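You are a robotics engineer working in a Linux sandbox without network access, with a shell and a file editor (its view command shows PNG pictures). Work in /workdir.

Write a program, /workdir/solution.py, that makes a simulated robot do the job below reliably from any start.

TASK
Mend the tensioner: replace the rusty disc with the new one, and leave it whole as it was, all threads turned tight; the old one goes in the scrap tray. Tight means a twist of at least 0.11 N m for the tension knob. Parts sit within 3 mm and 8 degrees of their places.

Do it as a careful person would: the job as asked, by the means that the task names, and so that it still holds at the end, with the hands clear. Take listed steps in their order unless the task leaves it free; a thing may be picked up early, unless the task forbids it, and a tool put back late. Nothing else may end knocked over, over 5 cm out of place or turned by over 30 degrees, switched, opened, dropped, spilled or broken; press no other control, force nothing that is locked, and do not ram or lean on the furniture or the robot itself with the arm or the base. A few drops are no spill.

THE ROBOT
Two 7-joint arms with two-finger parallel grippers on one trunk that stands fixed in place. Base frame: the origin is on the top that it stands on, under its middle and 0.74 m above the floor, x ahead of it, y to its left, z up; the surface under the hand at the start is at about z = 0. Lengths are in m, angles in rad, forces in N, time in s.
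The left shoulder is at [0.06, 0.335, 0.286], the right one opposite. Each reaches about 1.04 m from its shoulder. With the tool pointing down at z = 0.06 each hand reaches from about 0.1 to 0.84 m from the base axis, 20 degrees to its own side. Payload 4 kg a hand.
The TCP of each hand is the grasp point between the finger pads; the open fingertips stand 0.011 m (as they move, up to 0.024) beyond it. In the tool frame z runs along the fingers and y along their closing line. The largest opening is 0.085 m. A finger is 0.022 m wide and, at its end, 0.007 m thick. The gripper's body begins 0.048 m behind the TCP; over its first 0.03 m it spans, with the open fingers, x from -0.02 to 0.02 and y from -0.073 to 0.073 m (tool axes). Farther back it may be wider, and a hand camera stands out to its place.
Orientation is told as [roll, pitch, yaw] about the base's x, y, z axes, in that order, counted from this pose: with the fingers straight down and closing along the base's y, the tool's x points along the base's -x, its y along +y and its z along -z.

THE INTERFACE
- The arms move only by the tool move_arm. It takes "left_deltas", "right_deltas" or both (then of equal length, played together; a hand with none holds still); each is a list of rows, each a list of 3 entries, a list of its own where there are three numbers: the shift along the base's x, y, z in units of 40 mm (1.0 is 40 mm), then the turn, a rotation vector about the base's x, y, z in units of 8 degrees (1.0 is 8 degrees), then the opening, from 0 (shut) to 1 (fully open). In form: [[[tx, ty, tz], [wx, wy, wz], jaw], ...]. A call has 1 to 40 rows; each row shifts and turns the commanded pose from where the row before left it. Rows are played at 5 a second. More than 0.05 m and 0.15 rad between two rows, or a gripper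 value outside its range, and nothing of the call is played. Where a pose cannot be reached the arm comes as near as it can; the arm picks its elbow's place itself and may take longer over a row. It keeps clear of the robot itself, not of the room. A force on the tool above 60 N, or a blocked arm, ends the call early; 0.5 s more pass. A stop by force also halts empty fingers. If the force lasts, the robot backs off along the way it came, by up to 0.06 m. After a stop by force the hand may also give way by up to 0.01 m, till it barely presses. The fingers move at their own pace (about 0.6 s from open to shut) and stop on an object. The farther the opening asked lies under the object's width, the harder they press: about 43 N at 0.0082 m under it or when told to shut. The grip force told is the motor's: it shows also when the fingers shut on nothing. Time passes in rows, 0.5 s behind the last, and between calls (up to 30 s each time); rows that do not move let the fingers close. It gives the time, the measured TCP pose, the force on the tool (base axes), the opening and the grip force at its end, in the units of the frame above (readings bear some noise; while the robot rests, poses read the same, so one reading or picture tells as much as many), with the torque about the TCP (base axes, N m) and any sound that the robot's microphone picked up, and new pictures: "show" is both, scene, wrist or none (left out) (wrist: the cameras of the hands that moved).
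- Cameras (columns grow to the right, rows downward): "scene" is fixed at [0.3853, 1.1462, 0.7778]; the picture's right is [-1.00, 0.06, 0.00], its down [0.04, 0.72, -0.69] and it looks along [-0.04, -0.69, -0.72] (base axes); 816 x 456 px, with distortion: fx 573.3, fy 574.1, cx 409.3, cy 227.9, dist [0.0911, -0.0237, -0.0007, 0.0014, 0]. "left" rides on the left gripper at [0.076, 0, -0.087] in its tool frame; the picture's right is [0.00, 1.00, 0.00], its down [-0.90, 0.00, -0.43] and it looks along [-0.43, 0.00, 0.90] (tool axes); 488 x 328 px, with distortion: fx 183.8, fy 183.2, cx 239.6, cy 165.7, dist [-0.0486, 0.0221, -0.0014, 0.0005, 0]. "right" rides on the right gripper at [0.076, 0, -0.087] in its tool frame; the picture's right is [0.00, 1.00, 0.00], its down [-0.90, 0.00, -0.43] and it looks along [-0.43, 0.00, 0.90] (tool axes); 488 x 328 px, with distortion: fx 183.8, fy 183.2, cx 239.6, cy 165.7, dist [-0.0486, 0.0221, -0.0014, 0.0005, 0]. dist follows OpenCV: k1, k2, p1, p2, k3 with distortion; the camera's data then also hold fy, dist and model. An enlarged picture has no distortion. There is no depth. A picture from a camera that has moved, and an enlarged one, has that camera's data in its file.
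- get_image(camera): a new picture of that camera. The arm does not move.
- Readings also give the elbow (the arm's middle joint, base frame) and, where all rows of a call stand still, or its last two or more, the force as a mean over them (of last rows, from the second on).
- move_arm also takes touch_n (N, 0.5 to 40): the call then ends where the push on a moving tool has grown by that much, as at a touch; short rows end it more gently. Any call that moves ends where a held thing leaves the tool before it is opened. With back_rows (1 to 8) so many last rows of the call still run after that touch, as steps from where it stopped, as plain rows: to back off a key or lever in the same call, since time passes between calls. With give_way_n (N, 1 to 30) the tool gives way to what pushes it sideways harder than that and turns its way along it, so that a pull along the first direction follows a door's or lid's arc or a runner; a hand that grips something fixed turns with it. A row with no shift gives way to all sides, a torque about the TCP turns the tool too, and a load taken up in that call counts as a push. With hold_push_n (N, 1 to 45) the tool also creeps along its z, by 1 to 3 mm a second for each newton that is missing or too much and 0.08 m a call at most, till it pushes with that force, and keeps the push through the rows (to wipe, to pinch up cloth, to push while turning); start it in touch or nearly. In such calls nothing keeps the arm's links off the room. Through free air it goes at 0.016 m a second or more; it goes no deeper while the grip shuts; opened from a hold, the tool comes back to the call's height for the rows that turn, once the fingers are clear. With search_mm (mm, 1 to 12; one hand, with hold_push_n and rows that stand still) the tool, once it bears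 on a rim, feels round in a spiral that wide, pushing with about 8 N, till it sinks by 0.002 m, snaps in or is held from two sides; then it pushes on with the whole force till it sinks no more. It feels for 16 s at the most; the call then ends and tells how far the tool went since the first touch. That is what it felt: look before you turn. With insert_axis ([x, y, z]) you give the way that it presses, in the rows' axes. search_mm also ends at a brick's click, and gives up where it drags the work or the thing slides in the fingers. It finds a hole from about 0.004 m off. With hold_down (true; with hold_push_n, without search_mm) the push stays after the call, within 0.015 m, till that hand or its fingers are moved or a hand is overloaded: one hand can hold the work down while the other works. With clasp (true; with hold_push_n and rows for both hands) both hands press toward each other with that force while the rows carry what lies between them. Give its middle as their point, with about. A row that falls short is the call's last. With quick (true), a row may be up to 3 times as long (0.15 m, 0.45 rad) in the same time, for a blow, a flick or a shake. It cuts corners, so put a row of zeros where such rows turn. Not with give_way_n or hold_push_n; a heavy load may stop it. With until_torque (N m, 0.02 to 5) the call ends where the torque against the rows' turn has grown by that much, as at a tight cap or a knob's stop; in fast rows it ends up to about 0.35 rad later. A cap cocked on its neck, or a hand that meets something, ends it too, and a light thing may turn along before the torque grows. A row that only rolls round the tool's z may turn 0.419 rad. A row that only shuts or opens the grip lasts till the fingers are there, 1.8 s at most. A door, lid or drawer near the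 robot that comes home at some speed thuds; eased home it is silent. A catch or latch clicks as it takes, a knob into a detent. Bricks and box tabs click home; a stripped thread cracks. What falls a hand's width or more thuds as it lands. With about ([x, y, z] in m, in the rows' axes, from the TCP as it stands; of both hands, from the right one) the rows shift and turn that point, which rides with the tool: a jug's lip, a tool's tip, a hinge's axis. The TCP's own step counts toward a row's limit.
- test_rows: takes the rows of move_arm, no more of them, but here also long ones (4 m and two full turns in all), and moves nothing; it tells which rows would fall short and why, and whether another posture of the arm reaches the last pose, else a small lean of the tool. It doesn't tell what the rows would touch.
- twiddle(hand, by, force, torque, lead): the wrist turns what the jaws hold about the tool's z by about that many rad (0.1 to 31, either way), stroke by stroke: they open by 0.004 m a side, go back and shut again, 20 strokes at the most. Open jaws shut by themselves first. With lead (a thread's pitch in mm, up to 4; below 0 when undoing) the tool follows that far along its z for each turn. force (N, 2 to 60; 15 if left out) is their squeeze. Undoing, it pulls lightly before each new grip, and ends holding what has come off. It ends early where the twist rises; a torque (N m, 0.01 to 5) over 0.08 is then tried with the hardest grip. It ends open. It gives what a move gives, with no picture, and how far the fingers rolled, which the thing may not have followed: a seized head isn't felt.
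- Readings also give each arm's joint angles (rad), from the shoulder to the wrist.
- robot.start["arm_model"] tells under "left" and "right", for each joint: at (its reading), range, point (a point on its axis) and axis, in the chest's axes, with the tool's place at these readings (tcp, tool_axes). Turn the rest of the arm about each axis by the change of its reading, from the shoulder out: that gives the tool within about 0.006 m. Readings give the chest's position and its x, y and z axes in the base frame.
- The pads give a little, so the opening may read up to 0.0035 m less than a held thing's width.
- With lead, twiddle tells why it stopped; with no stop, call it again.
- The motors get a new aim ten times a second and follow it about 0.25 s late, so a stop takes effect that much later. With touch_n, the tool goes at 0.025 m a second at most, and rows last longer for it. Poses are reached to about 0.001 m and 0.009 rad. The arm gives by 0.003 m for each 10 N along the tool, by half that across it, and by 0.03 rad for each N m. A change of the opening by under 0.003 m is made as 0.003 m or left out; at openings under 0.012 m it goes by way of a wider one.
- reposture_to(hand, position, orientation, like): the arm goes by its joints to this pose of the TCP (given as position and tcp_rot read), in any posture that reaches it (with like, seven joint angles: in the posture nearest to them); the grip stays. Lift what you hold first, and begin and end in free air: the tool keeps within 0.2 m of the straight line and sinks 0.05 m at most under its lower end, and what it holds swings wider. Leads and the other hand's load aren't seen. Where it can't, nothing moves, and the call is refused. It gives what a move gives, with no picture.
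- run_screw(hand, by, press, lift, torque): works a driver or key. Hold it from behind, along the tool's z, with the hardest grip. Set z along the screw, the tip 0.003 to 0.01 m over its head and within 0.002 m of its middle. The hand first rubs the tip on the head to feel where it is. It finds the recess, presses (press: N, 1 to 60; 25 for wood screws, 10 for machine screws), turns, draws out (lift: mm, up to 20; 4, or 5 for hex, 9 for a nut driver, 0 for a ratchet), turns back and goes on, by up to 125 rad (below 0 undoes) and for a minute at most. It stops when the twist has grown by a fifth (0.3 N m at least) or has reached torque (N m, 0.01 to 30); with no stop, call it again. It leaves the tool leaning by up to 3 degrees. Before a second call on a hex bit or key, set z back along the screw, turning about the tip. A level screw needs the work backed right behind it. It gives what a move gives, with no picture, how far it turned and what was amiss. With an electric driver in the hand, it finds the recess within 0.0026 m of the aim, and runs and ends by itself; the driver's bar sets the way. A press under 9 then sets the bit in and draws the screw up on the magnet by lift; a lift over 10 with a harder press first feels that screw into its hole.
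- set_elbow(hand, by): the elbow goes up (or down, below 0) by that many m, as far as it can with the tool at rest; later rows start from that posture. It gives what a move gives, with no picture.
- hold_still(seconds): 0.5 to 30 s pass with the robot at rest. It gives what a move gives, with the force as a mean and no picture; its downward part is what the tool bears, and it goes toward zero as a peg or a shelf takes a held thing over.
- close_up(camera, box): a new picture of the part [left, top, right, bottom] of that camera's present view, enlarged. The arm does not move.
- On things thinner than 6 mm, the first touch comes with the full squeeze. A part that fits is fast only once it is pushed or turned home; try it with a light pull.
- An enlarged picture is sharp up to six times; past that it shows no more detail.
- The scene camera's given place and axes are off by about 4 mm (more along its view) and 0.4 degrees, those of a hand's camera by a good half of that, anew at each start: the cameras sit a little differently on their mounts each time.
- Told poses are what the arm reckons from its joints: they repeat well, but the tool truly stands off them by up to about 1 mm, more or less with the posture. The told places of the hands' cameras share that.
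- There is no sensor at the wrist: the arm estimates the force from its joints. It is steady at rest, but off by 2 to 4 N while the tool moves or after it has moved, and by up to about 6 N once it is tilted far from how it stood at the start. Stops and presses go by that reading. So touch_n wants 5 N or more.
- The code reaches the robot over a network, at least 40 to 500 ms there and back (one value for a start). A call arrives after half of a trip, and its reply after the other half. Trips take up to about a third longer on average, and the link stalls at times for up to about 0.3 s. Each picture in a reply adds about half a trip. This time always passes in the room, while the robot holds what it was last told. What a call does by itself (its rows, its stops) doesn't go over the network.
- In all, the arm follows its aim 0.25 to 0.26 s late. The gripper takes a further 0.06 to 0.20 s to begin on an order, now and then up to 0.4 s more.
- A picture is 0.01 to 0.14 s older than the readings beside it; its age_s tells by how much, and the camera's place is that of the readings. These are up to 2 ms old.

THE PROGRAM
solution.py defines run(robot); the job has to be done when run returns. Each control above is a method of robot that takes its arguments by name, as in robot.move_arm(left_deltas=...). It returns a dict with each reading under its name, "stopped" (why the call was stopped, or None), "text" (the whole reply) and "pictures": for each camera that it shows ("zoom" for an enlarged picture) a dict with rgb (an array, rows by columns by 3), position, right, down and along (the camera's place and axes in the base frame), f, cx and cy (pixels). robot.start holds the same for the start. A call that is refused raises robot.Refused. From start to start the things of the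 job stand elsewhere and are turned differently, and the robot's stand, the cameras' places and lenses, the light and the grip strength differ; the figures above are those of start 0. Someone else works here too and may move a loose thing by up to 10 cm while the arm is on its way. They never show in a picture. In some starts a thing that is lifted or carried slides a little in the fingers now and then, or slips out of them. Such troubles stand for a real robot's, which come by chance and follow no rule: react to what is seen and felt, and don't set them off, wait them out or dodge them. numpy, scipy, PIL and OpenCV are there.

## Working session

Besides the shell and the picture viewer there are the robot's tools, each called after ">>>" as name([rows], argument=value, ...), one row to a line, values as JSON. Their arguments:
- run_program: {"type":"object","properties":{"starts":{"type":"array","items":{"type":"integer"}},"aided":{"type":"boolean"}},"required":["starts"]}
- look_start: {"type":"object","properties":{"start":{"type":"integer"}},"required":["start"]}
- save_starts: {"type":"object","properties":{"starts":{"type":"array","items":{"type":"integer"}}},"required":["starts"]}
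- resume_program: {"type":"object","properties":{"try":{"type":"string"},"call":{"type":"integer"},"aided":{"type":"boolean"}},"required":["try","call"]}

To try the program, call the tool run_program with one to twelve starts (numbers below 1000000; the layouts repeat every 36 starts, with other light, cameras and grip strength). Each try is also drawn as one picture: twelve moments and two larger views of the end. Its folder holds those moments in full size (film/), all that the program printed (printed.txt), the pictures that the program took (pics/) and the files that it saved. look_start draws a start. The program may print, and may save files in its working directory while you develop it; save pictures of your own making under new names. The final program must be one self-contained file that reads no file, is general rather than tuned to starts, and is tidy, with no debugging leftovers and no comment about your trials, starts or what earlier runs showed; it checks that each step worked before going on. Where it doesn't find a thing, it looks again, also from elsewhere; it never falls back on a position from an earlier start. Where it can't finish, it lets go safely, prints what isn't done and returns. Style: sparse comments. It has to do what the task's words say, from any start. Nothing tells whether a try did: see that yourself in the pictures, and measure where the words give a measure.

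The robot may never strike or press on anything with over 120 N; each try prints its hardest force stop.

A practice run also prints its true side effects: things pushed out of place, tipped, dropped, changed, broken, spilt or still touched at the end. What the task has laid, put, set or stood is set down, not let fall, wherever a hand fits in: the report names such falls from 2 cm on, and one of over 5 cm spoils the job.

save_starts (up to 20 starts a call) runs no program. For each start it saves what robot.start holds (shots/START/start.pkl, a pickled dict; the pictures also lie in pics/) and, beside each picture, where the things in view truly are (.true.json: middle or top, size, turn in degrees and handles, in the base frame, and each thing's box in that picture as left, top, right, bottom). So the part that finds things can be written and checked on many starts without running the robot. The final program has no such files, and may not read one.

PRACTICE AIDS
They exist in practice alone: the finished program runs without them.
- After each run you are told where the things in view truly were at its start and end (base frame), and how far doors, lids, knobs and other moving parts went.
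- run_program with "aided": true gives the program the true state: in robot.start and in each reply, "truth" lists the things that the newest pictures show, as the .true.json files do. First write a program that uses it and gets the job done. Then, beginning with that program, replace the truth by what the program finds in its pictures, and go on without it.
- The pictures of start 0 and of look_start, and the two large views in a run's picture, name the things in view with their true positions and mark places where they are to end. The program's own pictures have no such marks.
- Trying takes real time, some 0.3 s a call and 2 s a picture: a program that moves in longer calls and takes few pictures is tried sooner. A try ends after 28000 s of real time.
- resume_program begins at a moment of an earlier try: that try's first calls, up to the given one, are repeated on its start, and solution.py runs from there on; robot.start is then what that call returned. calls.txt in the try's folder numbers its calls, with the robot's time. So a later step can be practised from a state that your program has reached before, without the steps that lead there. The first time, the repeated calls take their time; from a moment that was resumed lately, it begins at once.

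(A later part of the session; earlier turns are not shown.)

>>> run_program(starts=[0,1,4,10,21,34], aided=true)

```text
start 0: the program ran to its end; ended at 738 s after 187 calls; force stops 0; side effects: none; picture: runs/011_start0/film.png
truly, at the start (base frame, m): tensioner plate middle [0.525, 0.556, 0.045], turned -133.0 degrees; disc middle [0.554, 0.726, 0.024], turned -129.0 degrees; pressure collar middle [0.558, 0.58, 0.051], turned -133.0 degrees; tension spring middle [0.558, 0.58, 0.062], turned -133.0 degrees; disc middle [0.504, 0.521, 0.044], turned -133.0 degrees; pressure collar middle [0.504, 0.521, 0.051], turned -133.0 degrees; tension spring middle [0.504, 0.521, 0.062], turned -133.0 degrees; tension knob middle [0.558, 0.58, 0.078], turned -133.0 degrees; tension knob middle [0.504, 0.521, 0.078], turned -133.0 degrees; rusty disc middle [0.558, 0.58, 0.044], turned -133.0 degrees; scrap top [0.342, 0.467, 0.013], turned -129.0 degrees; scrap tray middle [0.342, 0.467, 0.02], turned -129.0 degrees; tensioner leaflet middle [0.518, 0.215, 0.133], turned -126.0 degrees; repair board middle [0.476, 0.583, 0.016], turned -129.0 degrees
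truly, at the end (base frame, m): tensioner plate middle [0.527, 0.554, 0.045], turned -135.0 degrees; disc middle [0.56, 0.577, 0.044], turned -131.0 degrees; pressure collar middle [0.561, 0.577, 0.051], turned -135.0 degrees; tension spring middle [0.561, 0.577, 0.062], turned -135.0 degrees; disc middle [0.504, 0.52, 0.044], turned -135.0 degrees; pressure collar middle [0.504, 0.52, 0.051], turned -135.0 degrees; tension spring middle [0.504, 0.52, 0.062], turned -135.0 degrees; tension knob middle [0.56, 0.577, 0.078], turned 173.0 degrees; tension knob middle [0.504, 0.52, 0.078], turned -135.0 degrees; rusty disc middle [0.341, 0.464, 0.016], turned -134.0 degrees; scrap top [0.341, 0.467, 0.013], turned -129.0 degrees; repair board middle [0.475, 0.584, 0.016], turned -129.0 degrees; scrap tray middle [0.341, 0.467, 0.02], turned -129.0 degrees; tensioner leaflet middle [0.518, 0.215, 0.133], turned -126.0 degrees
Done.

start 1: the program ran to its end; ended at 394 s after 141 calls; force stops 0; side effects: tu cup red is still touched; picture: runs/011_start1/film.png
truly, at the start (base frame, m): tensioner plate middle [0.416, 0.534, 0.045], turned -148.0 degrees; disc middle [0.485, 0.592, 0.026], turned -148.0 degrees; pressure collar middle [0.455, 0.549, 0.051], turned -148.0 degrees; tension spring middle [0.455, 0.549, 0.062], turned -148.0 degrees; disc middle [0.387, 0.506, 0.044], turned -148.0 degrees; pressure collar middle [0.387, 0.506, 0.051], turned -148.0 degrees; tension spring middle [0.387, 0.506, 0.062], turned -148.0 degrees; tension knob middle [0.454, 0.549, 0.078], turned -148.0 degrees; tension knob middle [0.387, 0.506, 0.078], turned -148.0 degrees; rusty disc middle [0.455, 0.549, 0.044], turned -148.0 degrees; scrap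 top [0.263, 0.408, 0.013], turned -144.0 degrees; tensioner leaflet middle [0.451, 0.134, 0.133], turned -133.0 degrees; repair board middle [0.369, 0.478, 0.016], turned -146.0 degrees; scrap tray middle [0.263, 0.408, 0.02], turned -144.0 degrees
truly, at the end (base frame, m): tensioner plate middle [0.417, 0.534, 0.045], turned -148.0 degrees; disc middle [0.456, 0.549, 0.044], turned -131.0 degrees; pressure collar middle [0.464, 0.536, 0.108], turned -153.0 degrees; tension spring middle [0.55, 0.532, 0.017], turned -148.0 degrees; disc middle [0.388, 0.506, 0.044], turned -148.0 degrees; pressure collar middle [0.388, 0.506, 0.051], turned -148.0 degrees; tension spring middle [0.388, 0.506, 0.062], turned -148.0 degrees; tension knob middle [0.499, 0.48, 0.017], turned -162.0 degrees; tension knob middle [0.387, 0.506, 0.078], turned -148.0 degrees; rusty disc middle [0.263, 0.409, 0.016], turned -149.0 degrees; scrap top [0.263, 0.408, 0.013], turned -144.0 degrees; repair board middle [0.369, 0.478, 0.016], turned -146.0 degrees; scrap tray middle [0.263, 0.408, 0.02], turned -144.0 degrees; tensioner leaflet middle [0.451, 0.134, 0.133], turned -133.0 degrees
take off the knob: something is in the way
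put on the collar: the post is not where it was
put on the collar: the post is not where it was
put on the collar: the post is not where it was
put on the collar: the post is not where it was
put on the collar: the post is not where it was
Not done: put on the collar failed 5 times

start 4: the program ran to its end; ended at 654 s after 188 calls; force stops 0; side effects: none; picture: runs/011_start4/film.png
truly, at the start (base frame, m): tensioner plate middle [0.386, 0.608, 0.045], turned -115.0 degrees; disc middle [0.475, 0.732, 0.024], turned -126.0 degrees; pressure collar middle [0.411, 0.641, 0.051], turned -115.0 degrees; disc middle [0.377, 0.569, 0.044], turned -115.0 degrees; pressure collar middle [0.377, 0.569, 0.051], turned -115.0 degrees; tension spring middle [0.377, 0.569, 0.062], turned -115.0 degrees; tension knob middle [0.411, 0.641, 0.078], turned -115.0 degrees; tension knob middle [0.377, 0.569, 0.078], turned -115.0 degrees; rusty disc middle [0.411, 0.641, 0.044], turned -115.0 degrees; scrap top [0.277, 0.462, 0.013], turned -126.0 degrees; tensioner leaflet middle [0.477, 0.243, 0.133], turned -136.0 degrees; repair board middle [0.404, 0.585, 0.016], turned -126.0 degrees; scrap tray middle [0.277, 0.462, 0.02], turned -126.0 degrees
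truly, at the end (base frame, m): tensioner plate middle [0.387, 0.609, 0.045], turned -116.0 degrees; disc middle [0.411, 0.642, 0.044], turned -126.0 degrees; pressure collar middle [0.413, 0.642, 0.051], turned -112.0 degrees; disc middle [0.377, 0.569, 0.044], turned -116.0 degrees; pressure collar middle [0.377, 0.569, 0.051], turned -116.0 degrees; tension spring middle [0.377, 0.569, 0.062], turned -116.0 degrees; tension knob middle [0.412, 0.641, 0.078], turned -146.0 degrees; tension knob middle [0.377, 0.569, 0.078], turned -116.0 degrees; rusty disc middle [0.276, 0.462, 0.016], turned -112.0 degrees; scrap top [0.277, 0.462, 0.013], turned -126.0 degrees; repair board middle [0.404, 0.585, 0.016], turned -126.0 degrees; scrap tray middle [0.277, 0.462, 0.02], turned -126.0 degrees; tensioner leaflet middle [0.477, 0.243, 0.133], turned -136.0 degrees
Done.

start 10: the program ran to its end; ended at 690 s after 225 calls; force stops 0; side effects: none; picture: runs/011_start10/film.png
truly, at the start (base frame, m): tensioner plate middle [0.276, 0.535, 0.045], turned -176.0 degrees; disc middle [0.379, 0.677, 0.024], turned -130.0 degrees; pressure collar middle [0.316, 0.53, 0.051], turned -176.0 degrees; disc middle [0.237, 0.524, 0.044], turned -176.0 degrees; pressure collar middle [0.237, 0.524, 0.051], turned -176.0 degrees; tension knob middle [0.316, 0.53, 0.078], turned -176.0 degrees; tension knob middle [0.237, 0.524, 0.078], turned -176.0 degrees; rusty disc middle [0.316, 0.53, 0.044], turned -176.0 degrees; scrap top [0.165, 0.419, 0.013], turned -130.0 degrees; repair board middle [0.3, 0.535, 0.016], turned -130.0 degrees; tensioner leaflet middle [0.35, 0.165, 0.133], turned -141.0 degrees; scrap tray middle [0.165, 0.419, 0.02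], turned -130.0 degrees
truly, at the end (base frame, m): tensioner plate middle [0.278, 0.534, 0.045], turned -177.0 degrees; disc middle [0.319, 0.528, 0.044], turned -130.0 degrees; pressure collar middle [0.318, 0.528, 0.051], turned -178.0 degrees; disc middle [0.239, 0.524, 0.044], turned -177.0 degrees; pressure collar middle [0.239, 0.524, 0.051], turned -177.0 degrees; tension knob middle [0.318, 0.528, 0.078], turned 145.0 degrees; tension knob middle [0.239, 0.524, 0.078], turned -177.0 degrees; rusty disc middle [0.165, 0.416, 0.016], turned -135.0 degrees; scrap top [0.166, 0.419, 0.013], turned -130.0 degrees; repair board middle [0.3, 0.535, 0.016], turned -130.0 degrees; scrap tray middle [0.166, 0.419, 0.02], turned -130.0 degrees; tensioner leaflet middle [0.35, 0.165, 0.133], turned -141.0 degrees
put on the spring: it does not slide down the post
put on the spring: it does not slide down the post
put on the spring: it does not slide down the post
Done.

start 21: the program ran to its end; ended at 411 s after 145 calls; force stops 0; side effects: tu cup red is still touched; picture: runs/011_start21/film.png
truly, at the start (base frame, m): tensioner plate middle [0.429, 0.548, 0.045], turned -104.0 degrees; disc middle [0.433, 0.634, 0.026], turned -133.0 degrees; pressure collar middle [0.447, 0.585, 0.051], turned -104.0 degrees; disc middle [0.428, 0.508, 0.044], turned -104.0 degrees; pressure collar middle [0.428, 0.508, 0.051], turned -104.0 degrees; tension knob middle [0.447, 0.585, 0.078], turned -104.0 degrees; tension knob middle [0.428, 0.507, 0.078], turned -104.0 degrees; rusty disc middle [0.447, 0.585, 0.044], turned -104.0 degrees; scrap top [0.324, 0.38, 0.013], turned 84.0 degrees; tensioner leaflet middle [0.412, 0.181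, 0.133], turned -133.0 degrees; repair board middle [0.337, 0.502, 0.016], turned -136.0 degrees; scrap tray middle [0.324, 0.38, 0.02], turned 84.0 degrees
truly, at the end (base frame, m): tensioner plate middle [0.43, 0.548, 0.045], turned -104.0 degrees; disc middle [0.447, 0.585, 0.044], turned -152.0 degrees; pressure collar middle [0.459, 0.574, 0.107], turned -107.0 degrees; tension spring middle [0.529, 0.582, 0.017], turned -116.0 degrees; disc middle [0.428, 0.508, 0.044], turned -104.0 degrees; pressure collar middle [0.428, 0.508, 0.051], turned -105.0 degrees; tension knob middle [0.354, 0.605, 0.017], turned -119.0 degrees; tension knob middle [0.428, 0.507, 0.078], turned -104.0 degrees; rusty disc middle [0.326, 0.38, 0.016], turned -104.0 degrees; scrap top [0.324, 0.38, 0.013], turned 84.0 degrees; repair board middle [0.337, 0.502, 0.016], turned -136.0 degrees; scrap tray middle [0.324, 0.38, 0.02], turned 84.0 degrees; tensioner leaflet middle [0.412, 0.181, 0.133], turned -133.0 degrees
put on the collar: it is no longer there
put on the collar: the post is not where it was
put on the collar: the post is not where it was
put on the collar: the post is not where it was
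put on the collar: the post is not where it was
Not done: put on the collar failed 5 times

start 34: the program ran to its end; ended at 389 s after 132 calls; force stops 0; side effects: tu cup red is still touched; picture: runs/011_start34/film.png
truly, at the start (base frame, m): tensioner plate middle [0.366, 0.583, 0.045], turned -129.0 degrees; disc middle [0.425, 0.649, 0.026], turned -135.0 degrees; pressure collar middle [0.398, 0.608, 0.051], turned -129.0 degrees; disc middle [0.348, 0.547, 0.044], turned -129.0 degrees; pressure collar middle [0.347, 0.547, 0.051], turned -129.0 degrees; tension knob middle [0.398, 0.608, 0.078], turned -129.0 degrees; tension knob middle [0.347, 0.546, 0.078], turned -129.0 degrees; rusty disc middle [0.398, 0.608, 0.044], turned -129.0 degrees; scrap top [0.185, 0.414, 0.013], turned -136.0 degrees; tensioner leaflet middle [0.387, 0.19, 0.133], turned -140.0 degrees; repair board middle [0.331, 0.516, 0.016], turned -136.0 degrees; scrap tray middle [0.185, 0.414, 0.02], turned -136.0 degrees
truly, at the end (base frame, m): tensioner plate middle [0.367, 0.583, 0.045], turned -129.0 degrees; disc middle [0.399, 0.609, 0.044], turned -105.0 degrees; pressure collar middle [0.409, 0.597, 0.107], turned -128.0 degrees; tension spring middle [0.495, 0.619, 0.017], turned -129.0 degrees; disc middle [0.348, 0.547, 0.044], turned -129.0 degrees; pressure collar middle [0.348, 0.547, 0.051], turned -129.0 degrees; tension knob middle [0.461, 0.562, 0.017], turned -122.0 degrees; tension knob middle [0.348, 0.547, 0.078], turned -129.0 degrees; rusty disc middle [0.184, 0.411, 0.016], turned -88.0 degrees; scrap top [0.185, 0.414, 0.013], turned -136.0 degrees; repair board middle [0.331, 0.516, 0.016], turned -136.0 degrees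; tensioner leaflet middle [0.387, 0.19, 0.133], turned -140.0 degrees; scrap tray middle [0.185, 0.414, 0.02], turned -136.0 degrees
put on the collar: the post is not where it was
put on the collar: the post is not where it was
put on the collar: the post is not where it was
put on the collar: the post is not where it was
put on the collar: the post is not where it was
Not done: put on the collar failed 5 times
```

```bash
cd /workdir && ls dev runs && wc -l dev/*.py && cat dev/p1_vision.py dev/p2_parts.py
```

```text
dev:
base.py
build.py
dbg.py
dims.py
lib.py
p1_vision.py
p2_parts.py
p3_scene.py
p4_hand.py
p5_job.py
sheet.py
t1.py
t2.py
t3.py
t4.py
t5.py
v1.py

runs:
003_start0
004_start0
005_start0
006_start0
007_start0
008_start0
009_start1
009_start10
009_start11
009_start12
009_start16
009_start2
009_start21
009_start3
009_start34
009_start4
009_start6
009_start8
010_start0
011_start0
011_start1
011_start10
011_start21
011_start34
011_start4
   53 dev/base.py
    8 dev/build.py
   43 dev/dbg.py
   22 dev/dims.py
   19 dev/lib.py
  178 dev/p1_vision.py
  107 dev/p2_parts.py
  170 dev/p3_scene.py
  174 dev/p4_hand.py
  538 dev/p5_job.py
   13 dev/sheet.py
   11 dev/t1.py
   25 dev/t2.py
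   31 dev/t3.py
   18 dev/t4.py
   11 dev/t5.py
   13 dev/v1.py
 1434 total
"""Mends the thread tensioner with the left arm, guided by its hand camera."""
from dataclasses import dataclass

import cv2
import numpy as np
from scipy import ndimage
from scipy.optimize import least_squares, minimize
from scipy.spatial.transform import Rotation

MM = 0.001
UP = np.array([0.0, 0.0, 1.0])


def unit(v):
    return v / np.linalg.norm(v, axis=-1, keepdims=True)


def at(xy, z):
    return np.array([xy[0], xy[1], z])


def turned(rotvec):
    return Rotation.from_rotvec(rotvec).as_matrix()


def heading(angle):
    return np.array([np.cos(angle), np.sin(angle), 0.0])


def wrapped(angle):
    return (angle + np.pi) % (2 * np.pi) - np.pi


def gap(a, b):
    return float(np.hypot(a[0] - b[0], a[1] - b[1]))


class View:
    """A picture with its camera; mount is the camera's shift and turn in its own axes."""

    def __init__(self, picture, mount=np.zeros(6), gains=np.ones(3)):
        self.picture = picture
        self.rgb = (picture["rgb"] * gains).astype(np.float32)
        self.focal = np.array([picture["f"], picture.get("fy", picture["f"])])
        self.middle = np.array([picture["cx"], picture["cy"]])
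        self.dist = picture.get("dist")
        self.tensors = {}
        self.place(mount)

    def place(self, mount):
        axes = np.array([self.picture[k] for k in ("right", "down", "along")], float).T
        self.eye = np.array(self.picture["position"], float) + axes @ mount[:3]
        self.axes = axes @ turned(mount[3:])

    def project(self, points):
        local = (points - self.eye) @ self.axes
        q = local[..., :2] / np.maximum(local[..., 2:], 1e-4)
        if self.dist is not None:
            k1, k2, p1, p2, k3 = self.dist
            x, y = np.moveaxis(np.clip(q, -2, 2), -1, 0)
            r2 = x * x + y * y
            k = 1 + r2 * (k1 + r2 * (k2 + r2 * k3))
            q = np.stack([x * k + 2 * p1 * x * y + p2 * (r2 + 2 * x * x),
                          y * k + 2 * p2 * x * y + p1 * (r2 + 2 * y * y)], -1)
        return q * self.focal + self.middle

    def sample(self, points, image=None):
        """Values at a 2-D array of points; NaN outside the picture."""
        uv = self.project(points).astype(np.float32)
        return cv2.remap(self.rgb if image is None else image, uv[..., 0], uv[..., 1],
                         cv2.INTER_LINEAR, borderMode=cv2.BORDER_CONSTANT,
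                         borderValue=(np.nan,) * 4)

    def pixels_per_m(self, point):
        return self.focal[0] / max((point - self.eye) @ self.axes[:, 2], 0.02)

    def tensor(self, channel, sigma):
        key = (channel, round(sigma, 1))
        if key not in self.tensors:
            image = cv2.GaussianBlur(channel(self.rgb), (0, 0), key[1])
            image = image.reshape(*image.shape[:2], -1)
            gy, gx = np.gradient(image * key[1] * 2.5, axis=(0, 1))
            self.tensors[key] = np.stack([(gx * gx).sum(-1), (gx * gy).sum(-1),
                                          (gy * gy).sum(-1)], -1).astype(np.float32)
        return self.tensors[key]


def shades(rgb):
    """Brightness and two colour contrasts, scaled so that a clear edge is about 1."""
    r, g, b = np.moveaxis(np.log(rgb + 20), -1, 0)
    return np.stack([(r + g + b) / 1.5, (r - g) * 3, (g - b) * 3], -1)


def ratios(rgb):
    r, g, b = np.moveaxis(np.log(np.maximum(rgb, 0) + 8), -1, 0)
    return r - g, g - b


def ramp(x, low, high):
    return np.clip((x - low) / (high - low), 0, 1)


def redness(rgb):
    rg, gb = ratios(rgb)
    return ramp(rg - 1.5 * np.maximum(gb, 0), 0.15, 0.6)


def greenness(rgb):
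    rg, gb = ratios(rgb)
    return ramp(np.minimum(-rg, gb), 0.08, 0.35)


def blueness(rgb):
    rg, gb = ratios(rgb)
    return ramp(-rg - gb, 0.04, 0.2) * ramp(-gb, 0.0, 0.06)


def rustiness(rgb):
    rg, gb = ratios(rgb)
    return ramp(rg, 0.25, 0.4) * ramp(gb, 0.08, 0.2) * ramp(rg - gb, -0.15, 0.0)


def brassiness(rgb):
    rg, gb = ratios(rgb)
    return ramp(gb - rg, 0.25, 0.5) * ramp(rg, 0.0, 0.1)


def greyness(rgb):
    rg, gb = ratios(rgb)
    return ramp(rg + gb, -0.2, -0.08) * ramp(-np.abs(rg) - np.abs(gb), -0.52, -0.38)


def ring(centre, axis, radius, eye, side=0, count=64):
    """Points and tangents of a circle; side 1 keeps the arc toward the eye, -1 the other."""
    sight = eye - centre
    near = sight - axis * (sight @ axis)
    reach = np.linalg.norm(near)
    near = near / max(reach, 1e-9)
    across = np.cross(axis, near)
    half = np.arccos(min(1.0, radius / max(reach, 1e-9)))
    first, last = {0: (0, 2 * np.pi), 1: (-half, half), -1: (half, 2 * np.pi - half)}[side]
    n = count if side == 0 else count // 2
    a = (first + (last - first) * (np.arange(n) + 0.5) / n)[:, None]
    return (centre + radius * (np.cos(a) * near + np.sin(a) * across),
            np.cos(a) * across - np.sin(a) * near)


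def flanks(centre, axis, radius, length, eye, count):
    """Points and tangents of a cylinder's two side outlines."""
    sight = eye - centre
    near = sight - axis * (sight @ axis)
    reach = max(np.linalg.norm(near), 1e-9)
    near = near / reach
    c = min(1.0, radius / reach)
    along = np.linspace(-0.45, 0.45, count)[:, None] * length * axis
    points = [centre + along + radius * (c * near + s * np.sqrt(1 - c * c) * np.cross(axis, near))
              for s in (-1, 1)]
    return np.vstack(points), np.tile(axis, (2 * count, 1))


def joined(curves):
    return np.vstack([c[0] for c in curves]), np.vstack([c[1] for c in curves])


def edge_support(view, channel, blur, points, tangents, shifts=np.zeros((1, 3))):
    """How well the picture's edges follow the curve, for each shift of it (0 to 1)."""
    sigma = max(0.8, blur * view.pixels_per_m(points[0]))
    t = view.project(points + 1e-4 * tangents) - view.project(points)
    tx, ty = unit(t + 1e-12).T
    j = np.nan_to_num(view.sample(points + shifts[:, None], view.tensor(channel, sigma)))
    normal = np.sqrt(np.abs(j[..., 0] * ty * ty - 2 * j[..., 1] * tx * ty + j[..., 2] * tx * tx))
    lengthwise = np.sqrt(np.abs(j[..., 0] * tx * tx + 2 * j[..., 1] * tx * ty + j[..., 2] * ty * ty))
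    return (normal / (normal + 0.5) - 0.7 * lengthwise / (lengthwise + 0.5)).mean(-1)


def lattice(reach, step):
    s = np.arange(-round(reach / step), round(reach / step) + 1) * step
    return np.stack([*np.meshgrid(s, s), np.zeros((len(s),) * 2)], -1)


@dataclass(frozen=True)
class Shape:
    """A turned part, in mm. Rings are (radius, depth under the face, side)."""

    name: str
    kind: str
    radius: float
    height: float
    colour: object
    top: tuple
    bottom: tuple
    channel: object = shades
    blur: float = 0.2
    flank_points: int = 8

    def outline(self, centre, axis, eye):
        facing_top = (eye - centre) @ axis >= 0
        axis = axis if facing_top else -axis
        face = centre + axis * self.height / 2 * MM
        curves = [ring(face - axis * depth * MM, axis, r * MM, eye, side)
                  for r, depth, side in (self.top if facing_top else self.bottom)]
        curves.append(flanks(centre, axis, self.radius * MM, self.height * MM, eye,
                             self.flank_points))
        return joined(curves)


DISC_RINGS = ((17, 0, 0), (3.45, 0, 0), (9.5, 0, -1), (17, 4.4, 1))
COLLAR_RINGS = ((10.9, 0.6, -1), (10.9, 0.8, 1), (3.4, 0, 0), (11, 7.8, 1))
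SPRING_RINGS = ((6.85, 0.5, -1), (5.4, 0.8, 1), (6.85, 14.8, 1))
KNOB_TOP = ((13.4, 2.3, -1), (13.4, 15.8, 1))
KNOB_BOTTOM = ((13.4, 0.2, -1), (13.4, 13.7, 1))
POST_RINGS = ((1.95, 0, 0), (3, 1.6, -1))

NEW_DISC = Shape("new disc", "disc", 17, 6, greyness, DISC_RINGS, DISC_RINGS, flank_points=2)
RUSTY_DISC = Shape("rusty disc", "disc", 17, 6, rustiness, DISC_RINGS, DISC_RINGS, flank_points=2)
COLLAR = Shape("collar", "collar", 11, 8, brassiness, COLLAR_RINGS, COLLAR_RINGS, flank_points=4)
SPRING = Shape("spring", "spring", 6.8, 15.4, greyness, SPRING_RINGS, SPRING_RINGS, blur=0.3, flank_points=16)
RED_KNOB = Shape("red knob", "knob", 13.4, 16, redness, KNOB_TOP, KNOB_BOTTOM, redness, 0.45)
GREEN_KNOB = Shape("green knob", "knob", 13.4, 16, greenness, KNOB_TOP, KNOB_BOTTOM, greenness, 0.45)
POST = Shape("post", "post", 3, 10, greyness, POST_RINGS, POST_RINGS, blur=0.15, flank_points=24)


@dataclass
class Pose:
    centre: np.ndarray
    axis: np.ndarray
    score: float = 0.0

    @property
    def tilt(self):
        return float(np.arccos(np.clip(self.axis[2], -1, 1)))


def slide_fit(view, shape, centre, axis=UP, reach=5 * MM):
    """The best place for the shape in the level plane through centre."""
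    centre = np.array(centre, float)
    coarse = max(0.6 * MM, 1.2 / view.pixels_per_m(centre))
    for blur, span, step in ((coarse, reach, coarse), (shape.blur * MM, 1.5 * coarse, coarse / 4),
                             (shape.blur * MM, coarse / 4, coarse / 16)):
        shifts = lattice(span, step).reshape(-1, 3)
        support = edge_support(view, shape.channel, blur, *shape.outline(centre, axis, view.eye),
                               shifts)
        centre = centre + shifts[support.argmax()]
    return Pose(centre, axis, float(support.max()))


def free_fit(views, shape, pose, tilts, lift=True):
    """Refines a pose; it may turn about the axes in tilts and, with lift, change its height."""
    sight = views[0].eye - pose.centre
    moves = np.array([[1, 0, 0], [0, 1, 0], 3 * sight / sight[2]][:3 if lift else 2]) * MM
    tilts = np.reshape(tilts, (-1, 3)) * 0.08

    def unpack(x):
        return pose.centre + x[:len(moves)] @ moves, turned(x[len(moves):] @ tilts) @ pose.axis

    def cost(x, blur):
        centre, axis = unpack(x)
        return -np.mean([edge_support(v, shape.channel, blur, *shape.outline(centre, axis, v.eye))[0]
                         for v in views])

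    x = np.zeros(len(moves) + len(tilts))
    for blur, size in ((0.6 * MM, 1.0), (shape.blur * MM, 0.4), (shape.blur * MM, 0.2)):
        simplex = np.vstack([x, x + size * np.eye(len(x))])
        found = minimize(cost, x, (blur,), "Nelder-Mead",
                         options={"initial_simplex": simplex, "xatol": 0.02, "fatol": 1e-4})
        x = found.x
    return Pose(*unpack(x), -found.fun)


def solve_mount(pictures, gains, shape, centre):
    """The hand camera's mounting error, from views of one part from all round."""
    views = [View(p, gains=gains) for p in pictures]
    marks = [v.project(slide_fit(v, shape, centre, reach=8 * MM).centre) for v in views]
    spread = np.array([2.5 * MM] * 3 + [0.004] * 3)

    def residuals(x):
        point = at(centre[:2] + x[6:] * MM, centre[2])
        for view in views:
            view.place(x[:6] * spread)
        misses = [(v.project(point) - m) / v.pixels_per_m(point) for v, m in zip(views, marks)]
        return np.concatenate([np.ravel(misses) / (0.15 * MM), x[:6]])

    found = least_squares(residuals, np.zeros(8), loss="soft_l1", f_scale=2.0)
    miss = np.abs(found.fun[:-6]).max() * 0.15 * MM
    return found.x[:6] * spread, at(centre[:2] + found.x[6:] * MM, centre[2]), miss
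```

```bash
cd /workdir && cat dev/p3_scene.py dev/p4_hand.py
```

```text
# Heights over the table top, and sizes
BOARD_TOP = 0.009
TRAY_FLOOR, TRAY_RIM = 0.013, 0.031
PEG_SHOULDER, PLATE_TOP = 0.021, 0.023
POST_TIP, KNOB_TOP_Z = 0.080, 0.086
SEATS = {"disc": 0.041, "collar": 0.047, "spring": 0.055, "knob": 0.070}
BOARD_SIZE, PLATE_SIZE, TRAY_SIZE = (0.48, 0.24), (0.15, 0.076), (0.098, 0.078)
POST_SPACING, POST_OFFSET = 0.080, 0.008


@dataclass
class Box:
    """A level rectangle."""

    centre: np.ndarray
    angle: float
    size: tuple

    @property
    def axes(self):
        return np.array([heading(self.angle), heading(self.angle + np.pi / 2)])

    def outside(self, points):
        """Distance from the edge, negative inside."""
        d = np.abs((points - self.centre) @ self.axes.T) - np.array(self.size) / 2
        return np.linalg.norm(np.maximum(d, 0), axis=-1) + np.minimum(d.max(-1), 0)

    def edge(self, margin=0.0, count=16, span=1.0):
        half = np.array(self.size) / 2 + margin
        s = np.linspace(-span, span, count)[:, None]
        return joined([(self.centre + side * half[1 - i] * self.axes[1 - i] + s * half[i] * self.axes[i],
                        np.tile(self.axes[i], (count, 1))) for i in (0, 1) for side in (-1, 1)])

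    def grid(self, step, margin=0.0):
        u, v = np.meshgrid(*[np.arange(-s / 2 - margin, s / 2 + margin, step) for s in self.size])
        return self.centre + np.stack([u, v], -1) @ self.axes


def raised(points, z):
    points = np.array(points, float)
    points[..., 2] = z
    return points


def colour_map(view, colour, points):
    return np.nan_to_num(colour(view.sample(points)))


def find_board(view, region):
    """The largest blue patch in the region, as a box around what shows of it."""
    step = 3 * MM
    grid = region.grid(step)
    mask = ndimage.binary_opening(colour_map(view, blueness, grid) > 0.5, iterations=2)
    labels, count = ndimage.label(mask)
    if not count:
        return None
    patch = labels == 1 + np.bincount(labels.ravel())[1:].argmax()
    if patch.sum() * step ** 2 < 0.01:
        return None
    middle, size, degrees = cv2.minAreaRect(grid[patch][:, :2].astype(np.float32))
    angle = np.radians(degrees) + (np.pi / 2 if size[1] > size[0] else 0)
    return Box(at(middle, BOARD_TOP), angle, (max(size), min(size)))


def white_balance(view, board):
    """Channel gains that give the board its usual blue."""
    rgb = view.sample(board.grid(4 * MM, -0.01)).reshape(-1, 3)
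    rgb = rgb[(np.nan_to_num(blueness(rgb)) > 0.5) & (rgb.sum(1) > 90)]
    if len(rgb) < 100:
        return np.ones(3)
    rg, gb = np.median(ratios(rgb), axis=1)
    return np.exp(np.clip([-0.16 - rg, 0.0, gb + 0.17], -0.15, 0.15))


def find_knobs(view, board):
    """Both knobs on their posts, or None."""
    step = 1.5 * MM
    grid = raised(board.grid(step, 0.03), KNOB_TOP_Z - 0.005)
    options = []
    for shape in (RED_KNOB, GREEN_KNOB):
        labels, count = ndimage.label(colour_map(view, shape.colour, grid) > 0.4)
        blobs = [grid[labels == i + 1] for i in range(count)]
        options.append([slide_fit(view, shape, at(b.mean(0), KNOB_TOP_Z - 0.008), reach=8 * MM)
                        for b in blobs if len(b) * step ** 2 > 150 * MM ** 2])
    pairs = [(a, b) for a in options[0] for b in options[1]
             if abs(gap(a.centre, b.centre) - POST_SPACING) < 0.01]
    if not pairs:
        return None
    return dict(zip((RED_KNOB, GREEN_KNOB), max(pairs, key=lambda p: p[0].score + p[1].score)))


def plate_under(red, green):
    angle = np.arctan2(*(red - green)[1::-1])
    return Box(at((red + green) / 2 + POST_OFFSET * heading(angle + np.pi / 2), PLATE_TOP),
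               angle, PLATE_SIZE)


def rim_rust(view, post):
    """The share of rust colour on the rim of the disc that sits on a post."""
    rim = ring(at(post, SEATS["disc"] + 0.006), UP, 16 * MM, view.eye, 1)[0]
    return float(colour_map(view, rustiness, rim[None]).mean())


def find_tray(view, region, plate):
    step = 3 * MM
    grid = raised(region.grid(step), TRAY_RIM)
    grey = colour_map(view, greyness, grid) * (plate.outside(grid) > 0)
    spots = grid[(ndimage.uniform_filter(grey, 15) > 0.6) & (plate.outside(grid) > 0.03)]
    if not len(spots):
        return None

    def best(centres, angles, blur):
        tried = []
        for angle in angles:
            rim = Box(centres[0], angle, TRAY_SIZE).edge(span=0.8)
            support = edge_support(view, shades, blur, *rim, centres - centres[0])
            tried.append((support.max(), Box(centres[support.argmax()], angle, TRAY_SIZE)))
        return max(tried, key=lambda t: t[0])

    _, tray = best(spots, np.radians(np.arange(0, 180, 4)), 2 * MM)
    support, tray = best(tray.centre + lattice(4 * MM, MM).reshape(-1, 3),
                         tray.angle + np.radians(np.arange(-4, 5)), 1.2 * MM)
    return tray if support > 0.25 else None


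def colour_share(view, shape, pose):
    """How much of the part's outline is filled with its own colour."""
    points = shape.outline(pose.centre, pose.axis, view.eye)[0]
    inner = pose.centre + 0.8 * (points - pose.centre)
    return float(colour_map(view, shape.colour, inner[None]).mean())


def resting_axes(shape):
    """The ways that a part may lie on a level top, each with its middle's height."""
    ways = [(UP, shape.height / 2 * MM)]
    if shape.height > shape.radius / 2:
        ways += [(heading(a), shape.radius * MM) for a in np.radians(np.arange(0, 180, 15))]
    return ways


def find_loose(view, shape, region, floor, allowed, count=3):
    """Likely poses of a loose part in the region, best first."""
    step = max(0.8 * MM, 1.2 / view.pixels_per_m(region.centre))
    grid = region.grid(step)
    grid[..., 2] = floor(grid)
    tint = ndimage.uniform_filter(colour_map(view, shape.colour, grid + shape.height / 2 * MM * UP),
                                  int(1.2 * shape.radius * MM / step) + 1)
    keep = (tint > 0.3) & allowed(grid)
    spots, tint = grid[keep], tint[keep]
    if not len(spots):
        return []
    ways = resting_axes(shape)
    cells = np.unique(np.floor(spots[:, :2] / 0.03), axis=0, return_inverse=True)[1].ravel()
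    scores = np.zeros((len(ways), len(spots)))
    for cell in range(cells.max() + 1):
        members = cells == cell
        middle = spots[members].mean(0)
        for row, (axis, rise) in zip(scores, ways):
            outline = shape.outline(middle + rise * UP, axis, view.eye)
            row[members] = edge_support(view, shape.channel, step, *outline, spots[members] - middle)
    merit = scores.max(0) + 0.15 * tint
    poses = []
    while len(poses) < count and merit.max() > 0.2:
        i = merit.argmax()
        axis, rise = ways[scores[:, i].argmax()]
        poses.append(Pose(spots[i] + rise * UP, axis, float(merit[i])))
        merit[np.linalg.norm(spots - spots[i], axis=1) < 0.02] = 0
    return poses


TOOL_DOWN = np.diag([-1.0, 1.0, -1.0])
FULL_OPENING = 0.085
FINGER_HALF_WIDTH, FINGER_THICKNESS = 0.011, 0.0075
WRIST_OFFSET, NEAREST_WRIST = 0.31, 0.255


class Trouble(Exception):
    """A step went wrong and may be tried again."""


class Lost(Trouble):
    """The part has left the fingers."""


class GiveUp(Exception):
    """The job cannot go on."""


def tip_reach(opening):
    """How far the fingertips stand beyond the TCP."""
    return float(np.interp(opening, [0.012, 0.022, 0.034, 0.05, 0.068, 0.085],
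                           [0.024, 0.0237, 0.0228, 0.0205, 0.0165, 0.0106]))


def tool_axes(yaw, lean=np.zeros(3)):
    return turned(lean) @ turned(yaw * UP) @ TOOL_DOWN


def lean_to(axis):
    """The rotation vector that takes the vertical to this axis."""
    pivot = np.cross(UP, axis)
    size = np.linalg.norm(pivot)
    return pivot * np.arctan2(size, axis[2]) / size if size > 1e-9 else np.zeros(3)


def yaw_and_lean(axes):
    lean = lean_to(-axes[:, 2])
    level = turned(-lean) @ axes @ TOOL_DOWN
    return float(np.arctan2(level[1, 0], level[0, 0])), lean


def hand_clearance(position, axes, opening, points):
    """The least distance between the hand and a cloud of points."""
    local = (points - position) @ axes
    local[:, 1] = np.abs(local[:, 1])
    tip, half = tip_reach(opening), opening / 2
    blocks = np.array([
        [-0.011, half, tip - 0.04, 0.011, half + FINGER_THICKNESS, tip],
        [-0.011, half, tip - 0.04, 0.011, half + 0.014, tip - 0.014],
        [-0.020, half, tip - 0.08, 0.020, half + 0.025, tip - 0.036],
        [-0.020, 0.0, -0.20, 0.020, min(0.073, half + 0.048), tip - 0.06],
        [-0.045, 0.0, -0.20, 0.045, 0.05, -0.06],
        [0.045, 0.0, -0.20, 0.105, 0.03, -0.07]])
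    beyond = np.maximum(blocks[:, None, :3] - local, local - blocks[:, None, 3:])
    return float((np.linalg.norm(np.maximum(beyond, 0), axis=-1)
                  + np.minimum(beyond.max(-1), 0)).min())


class Hand:
    """The left arm and its camera."""

    def __init__(self, robot):
        self.robot = robot
        self.reply = robot.start
        self.aim, self.aim_axes = self.position, self.axes
        self.opening = min(self.width, FULL_OPENING)
        self.shoulder = (np.array(robot.start["chest position"])
                         + np.array(robot.start["arm_model"]["left"]["point"][1]))
        self.mount, self.gains = np.zeros(6), np.ones(3)
        self.lens = View(robot.start["pictures"]["left"])
        self.lens_place = (self.lens.eye - self.position) @ self.axes
        self.lens_axes = self.axes.T @ self.lens.axes

    @property
    def position(self):
        return np.array(self.reply["left_position"])

    @property
    def axes(self):
        return Rotation.from_euler("xyz", self.reply["left_tcp_rot"]).as_matrix() @ TOOL_DOWN

    @property
    def yaw(self):
        return yaw_and_lean(self.aim_axes)[0]

    @property
    def width(self):
        return self.reply["left_grip_width"]

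    def bearing(self, point):
        return float(np.arctan2(*(point - self.shoulder)[1::-1]))

    def wrist_roll(self, position, yaw):
        """The last joint's angle that a pose would take, and the turn that leads there."""
        roll = self.reply["left_joint angles"][6]
        roll += wrapped(self.bearing(position) - self.bearing(self.aim))
        target = wrapped(roll - wrapped(yaw - self.yaw))
        return target, roll - target

    def lean_to_reach(self, position):
        """Near the shoulder the elbow cannot fold enough, so the fingers must point inward."""
        outward = heading(self.bearing(position))
        for angle in np.radians(np.arange(0, 40, 1.0)):
            axis = np.cos(angle) * UP + np.sin(angle) * outward
            if np.linalg.norm(position + WRIST_OFFSET * axis - self.shoulder) >= NEAREST_WRIST:
                break
        return lean_to(axis)

    def move(self, position=None, axes=None, opening=None, step=0.03, rest=0, **options):
        """A straight move; returns whether it ran to its end."""
        position = self.aim if position is None else np.array(position, float)
        axes = self.aim_axes if axes is None else axes
        if opening is not None:
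            self.opening = float(np.clip(opening, 0, FULL_OPENING))
        (yaw0, lean0), (yaw1, lean1) = yaw_and_lean(self.aim_axes), yaw_and_lean(axes)
        turn = wrapped(yaw1 - yaw0)
        if abs(turn) > 0.3:
            turn = self.wrist_roll(position, yaw1)[1]
        shift = position - self.aim
        count = int(max(1, np.ceil(np.linalg.norm(shift) / step),
                        np.ceil((abs(turn) + np.linalg.norm(lean1 - lean0)) / 0.14)))
        path = [(self.aim + s * shift, tool_axes(yaw0 + s * turn, lean0 + s * (lean1 - lean0)))
                for s in np.linspace(0, 1, count + 1)]
        path += path[-1:] * rest
        return all(self.play(path[i:i + 41], options) for i in range(0, len(path) - 1, 40))

    def play(self, path, options):
        rows = [[((b[0] - a[0]) / 0.04).tolist(),
                 (Rotation.from_matrix(b[1] @ a[1].T).as_rotvec() / np.radians(8)).tolist(),
                 self.opening / FULL_OPENING] for a, b in zip(path, path[1:])]
        self.reply = self.robot.move_arm(left_deltas=rows, **options)
        aim, axes = path[-1]
        shift = aim - path[0][0]
        if self.reply["stopped"] and np.linalg.norm(shift) > 1e-6:
            aim = aim + unit(shift) * ((self.position - aim) @ unit(shift))
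        # The arm settles a little off its aim each time, so the readings only trim it.
        slip = self.position - aim
        twist = Rotation.from_matrix(self.axes @ axes.T).as_rotvec()
        reached = np.linalg.norm(slip) < 3 * MM and np.linalg.norm(twist) < 0.03
        trust = 0.3 if reached else 1.0
        self.aim, self.aim_axes = aim + trust * slip, turned(trust * twist) @ axes
        dbg_move(self, path, options)  # DBG
        return reached and not self.reply["stopped"]

    def twiddle(self, **options):
        """Turns the knob between the jaws; returns why it stopped and how far it rolled."""
        self.reply = self.robot.twiddle(hand="left", **options)
        self.aim, self.aim_axes = self.position, self.axes
        self.opening = min(self.width, FULL_OPENING)
        dbg('twiddle', options, self.position * 1000, self.width, self.reply.get("fingers rolled"), self.reply["stopped"], [l for l in self.reply["text"].split("\n") if not l.startswith(("left", "right", "chest", "time", "stopped", "head"))])  # DBG
        return self.reply["stopped"] or "", abs(self.reply.get("fingers rolled", 0.0))

    def picture(self):
        reply = self.robot.get_image(camera="left")
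        dbg_picture(self, reply)  # DBG
        return View(reply["pictures"]["left"], self.mount, self.gains)

    def look(self, points, margin):
        """An enlarged picture that holds the points with a margin around them."""
        self.lens.eye = self.position + self.axes @ self.lens_place
        self.lens.axes = self.axes @ self.lens_axes
        points = np.reshape(points, (-1, 3))
        uv = self.lens.project(points)
        pad = margin * np.array([[self.lens.pixels_per_m(p)] for p in points])
        frame = np.array(self.lens.rgb.shape[1::-1], float)
        low, high = np.clip((uv - pad).min(0), 0, frame), np.clip((uv + pad).max(0), 0, frame)
        size = frame * np.clip(((high - low) / frame).max(), 1 / 6, 1)
        corner = np.clip((low + high - size) / 2, 0, frame - size)
        box = [int(round(v)) for v in (*corner, *(corner + size))]
        reply = self.robot.close_up(camera="left", box=box)
        dbg_picture(self, reply)  # DBG
        return View(reply["pictures"]["zoom"], self.mount, self.gains)
```

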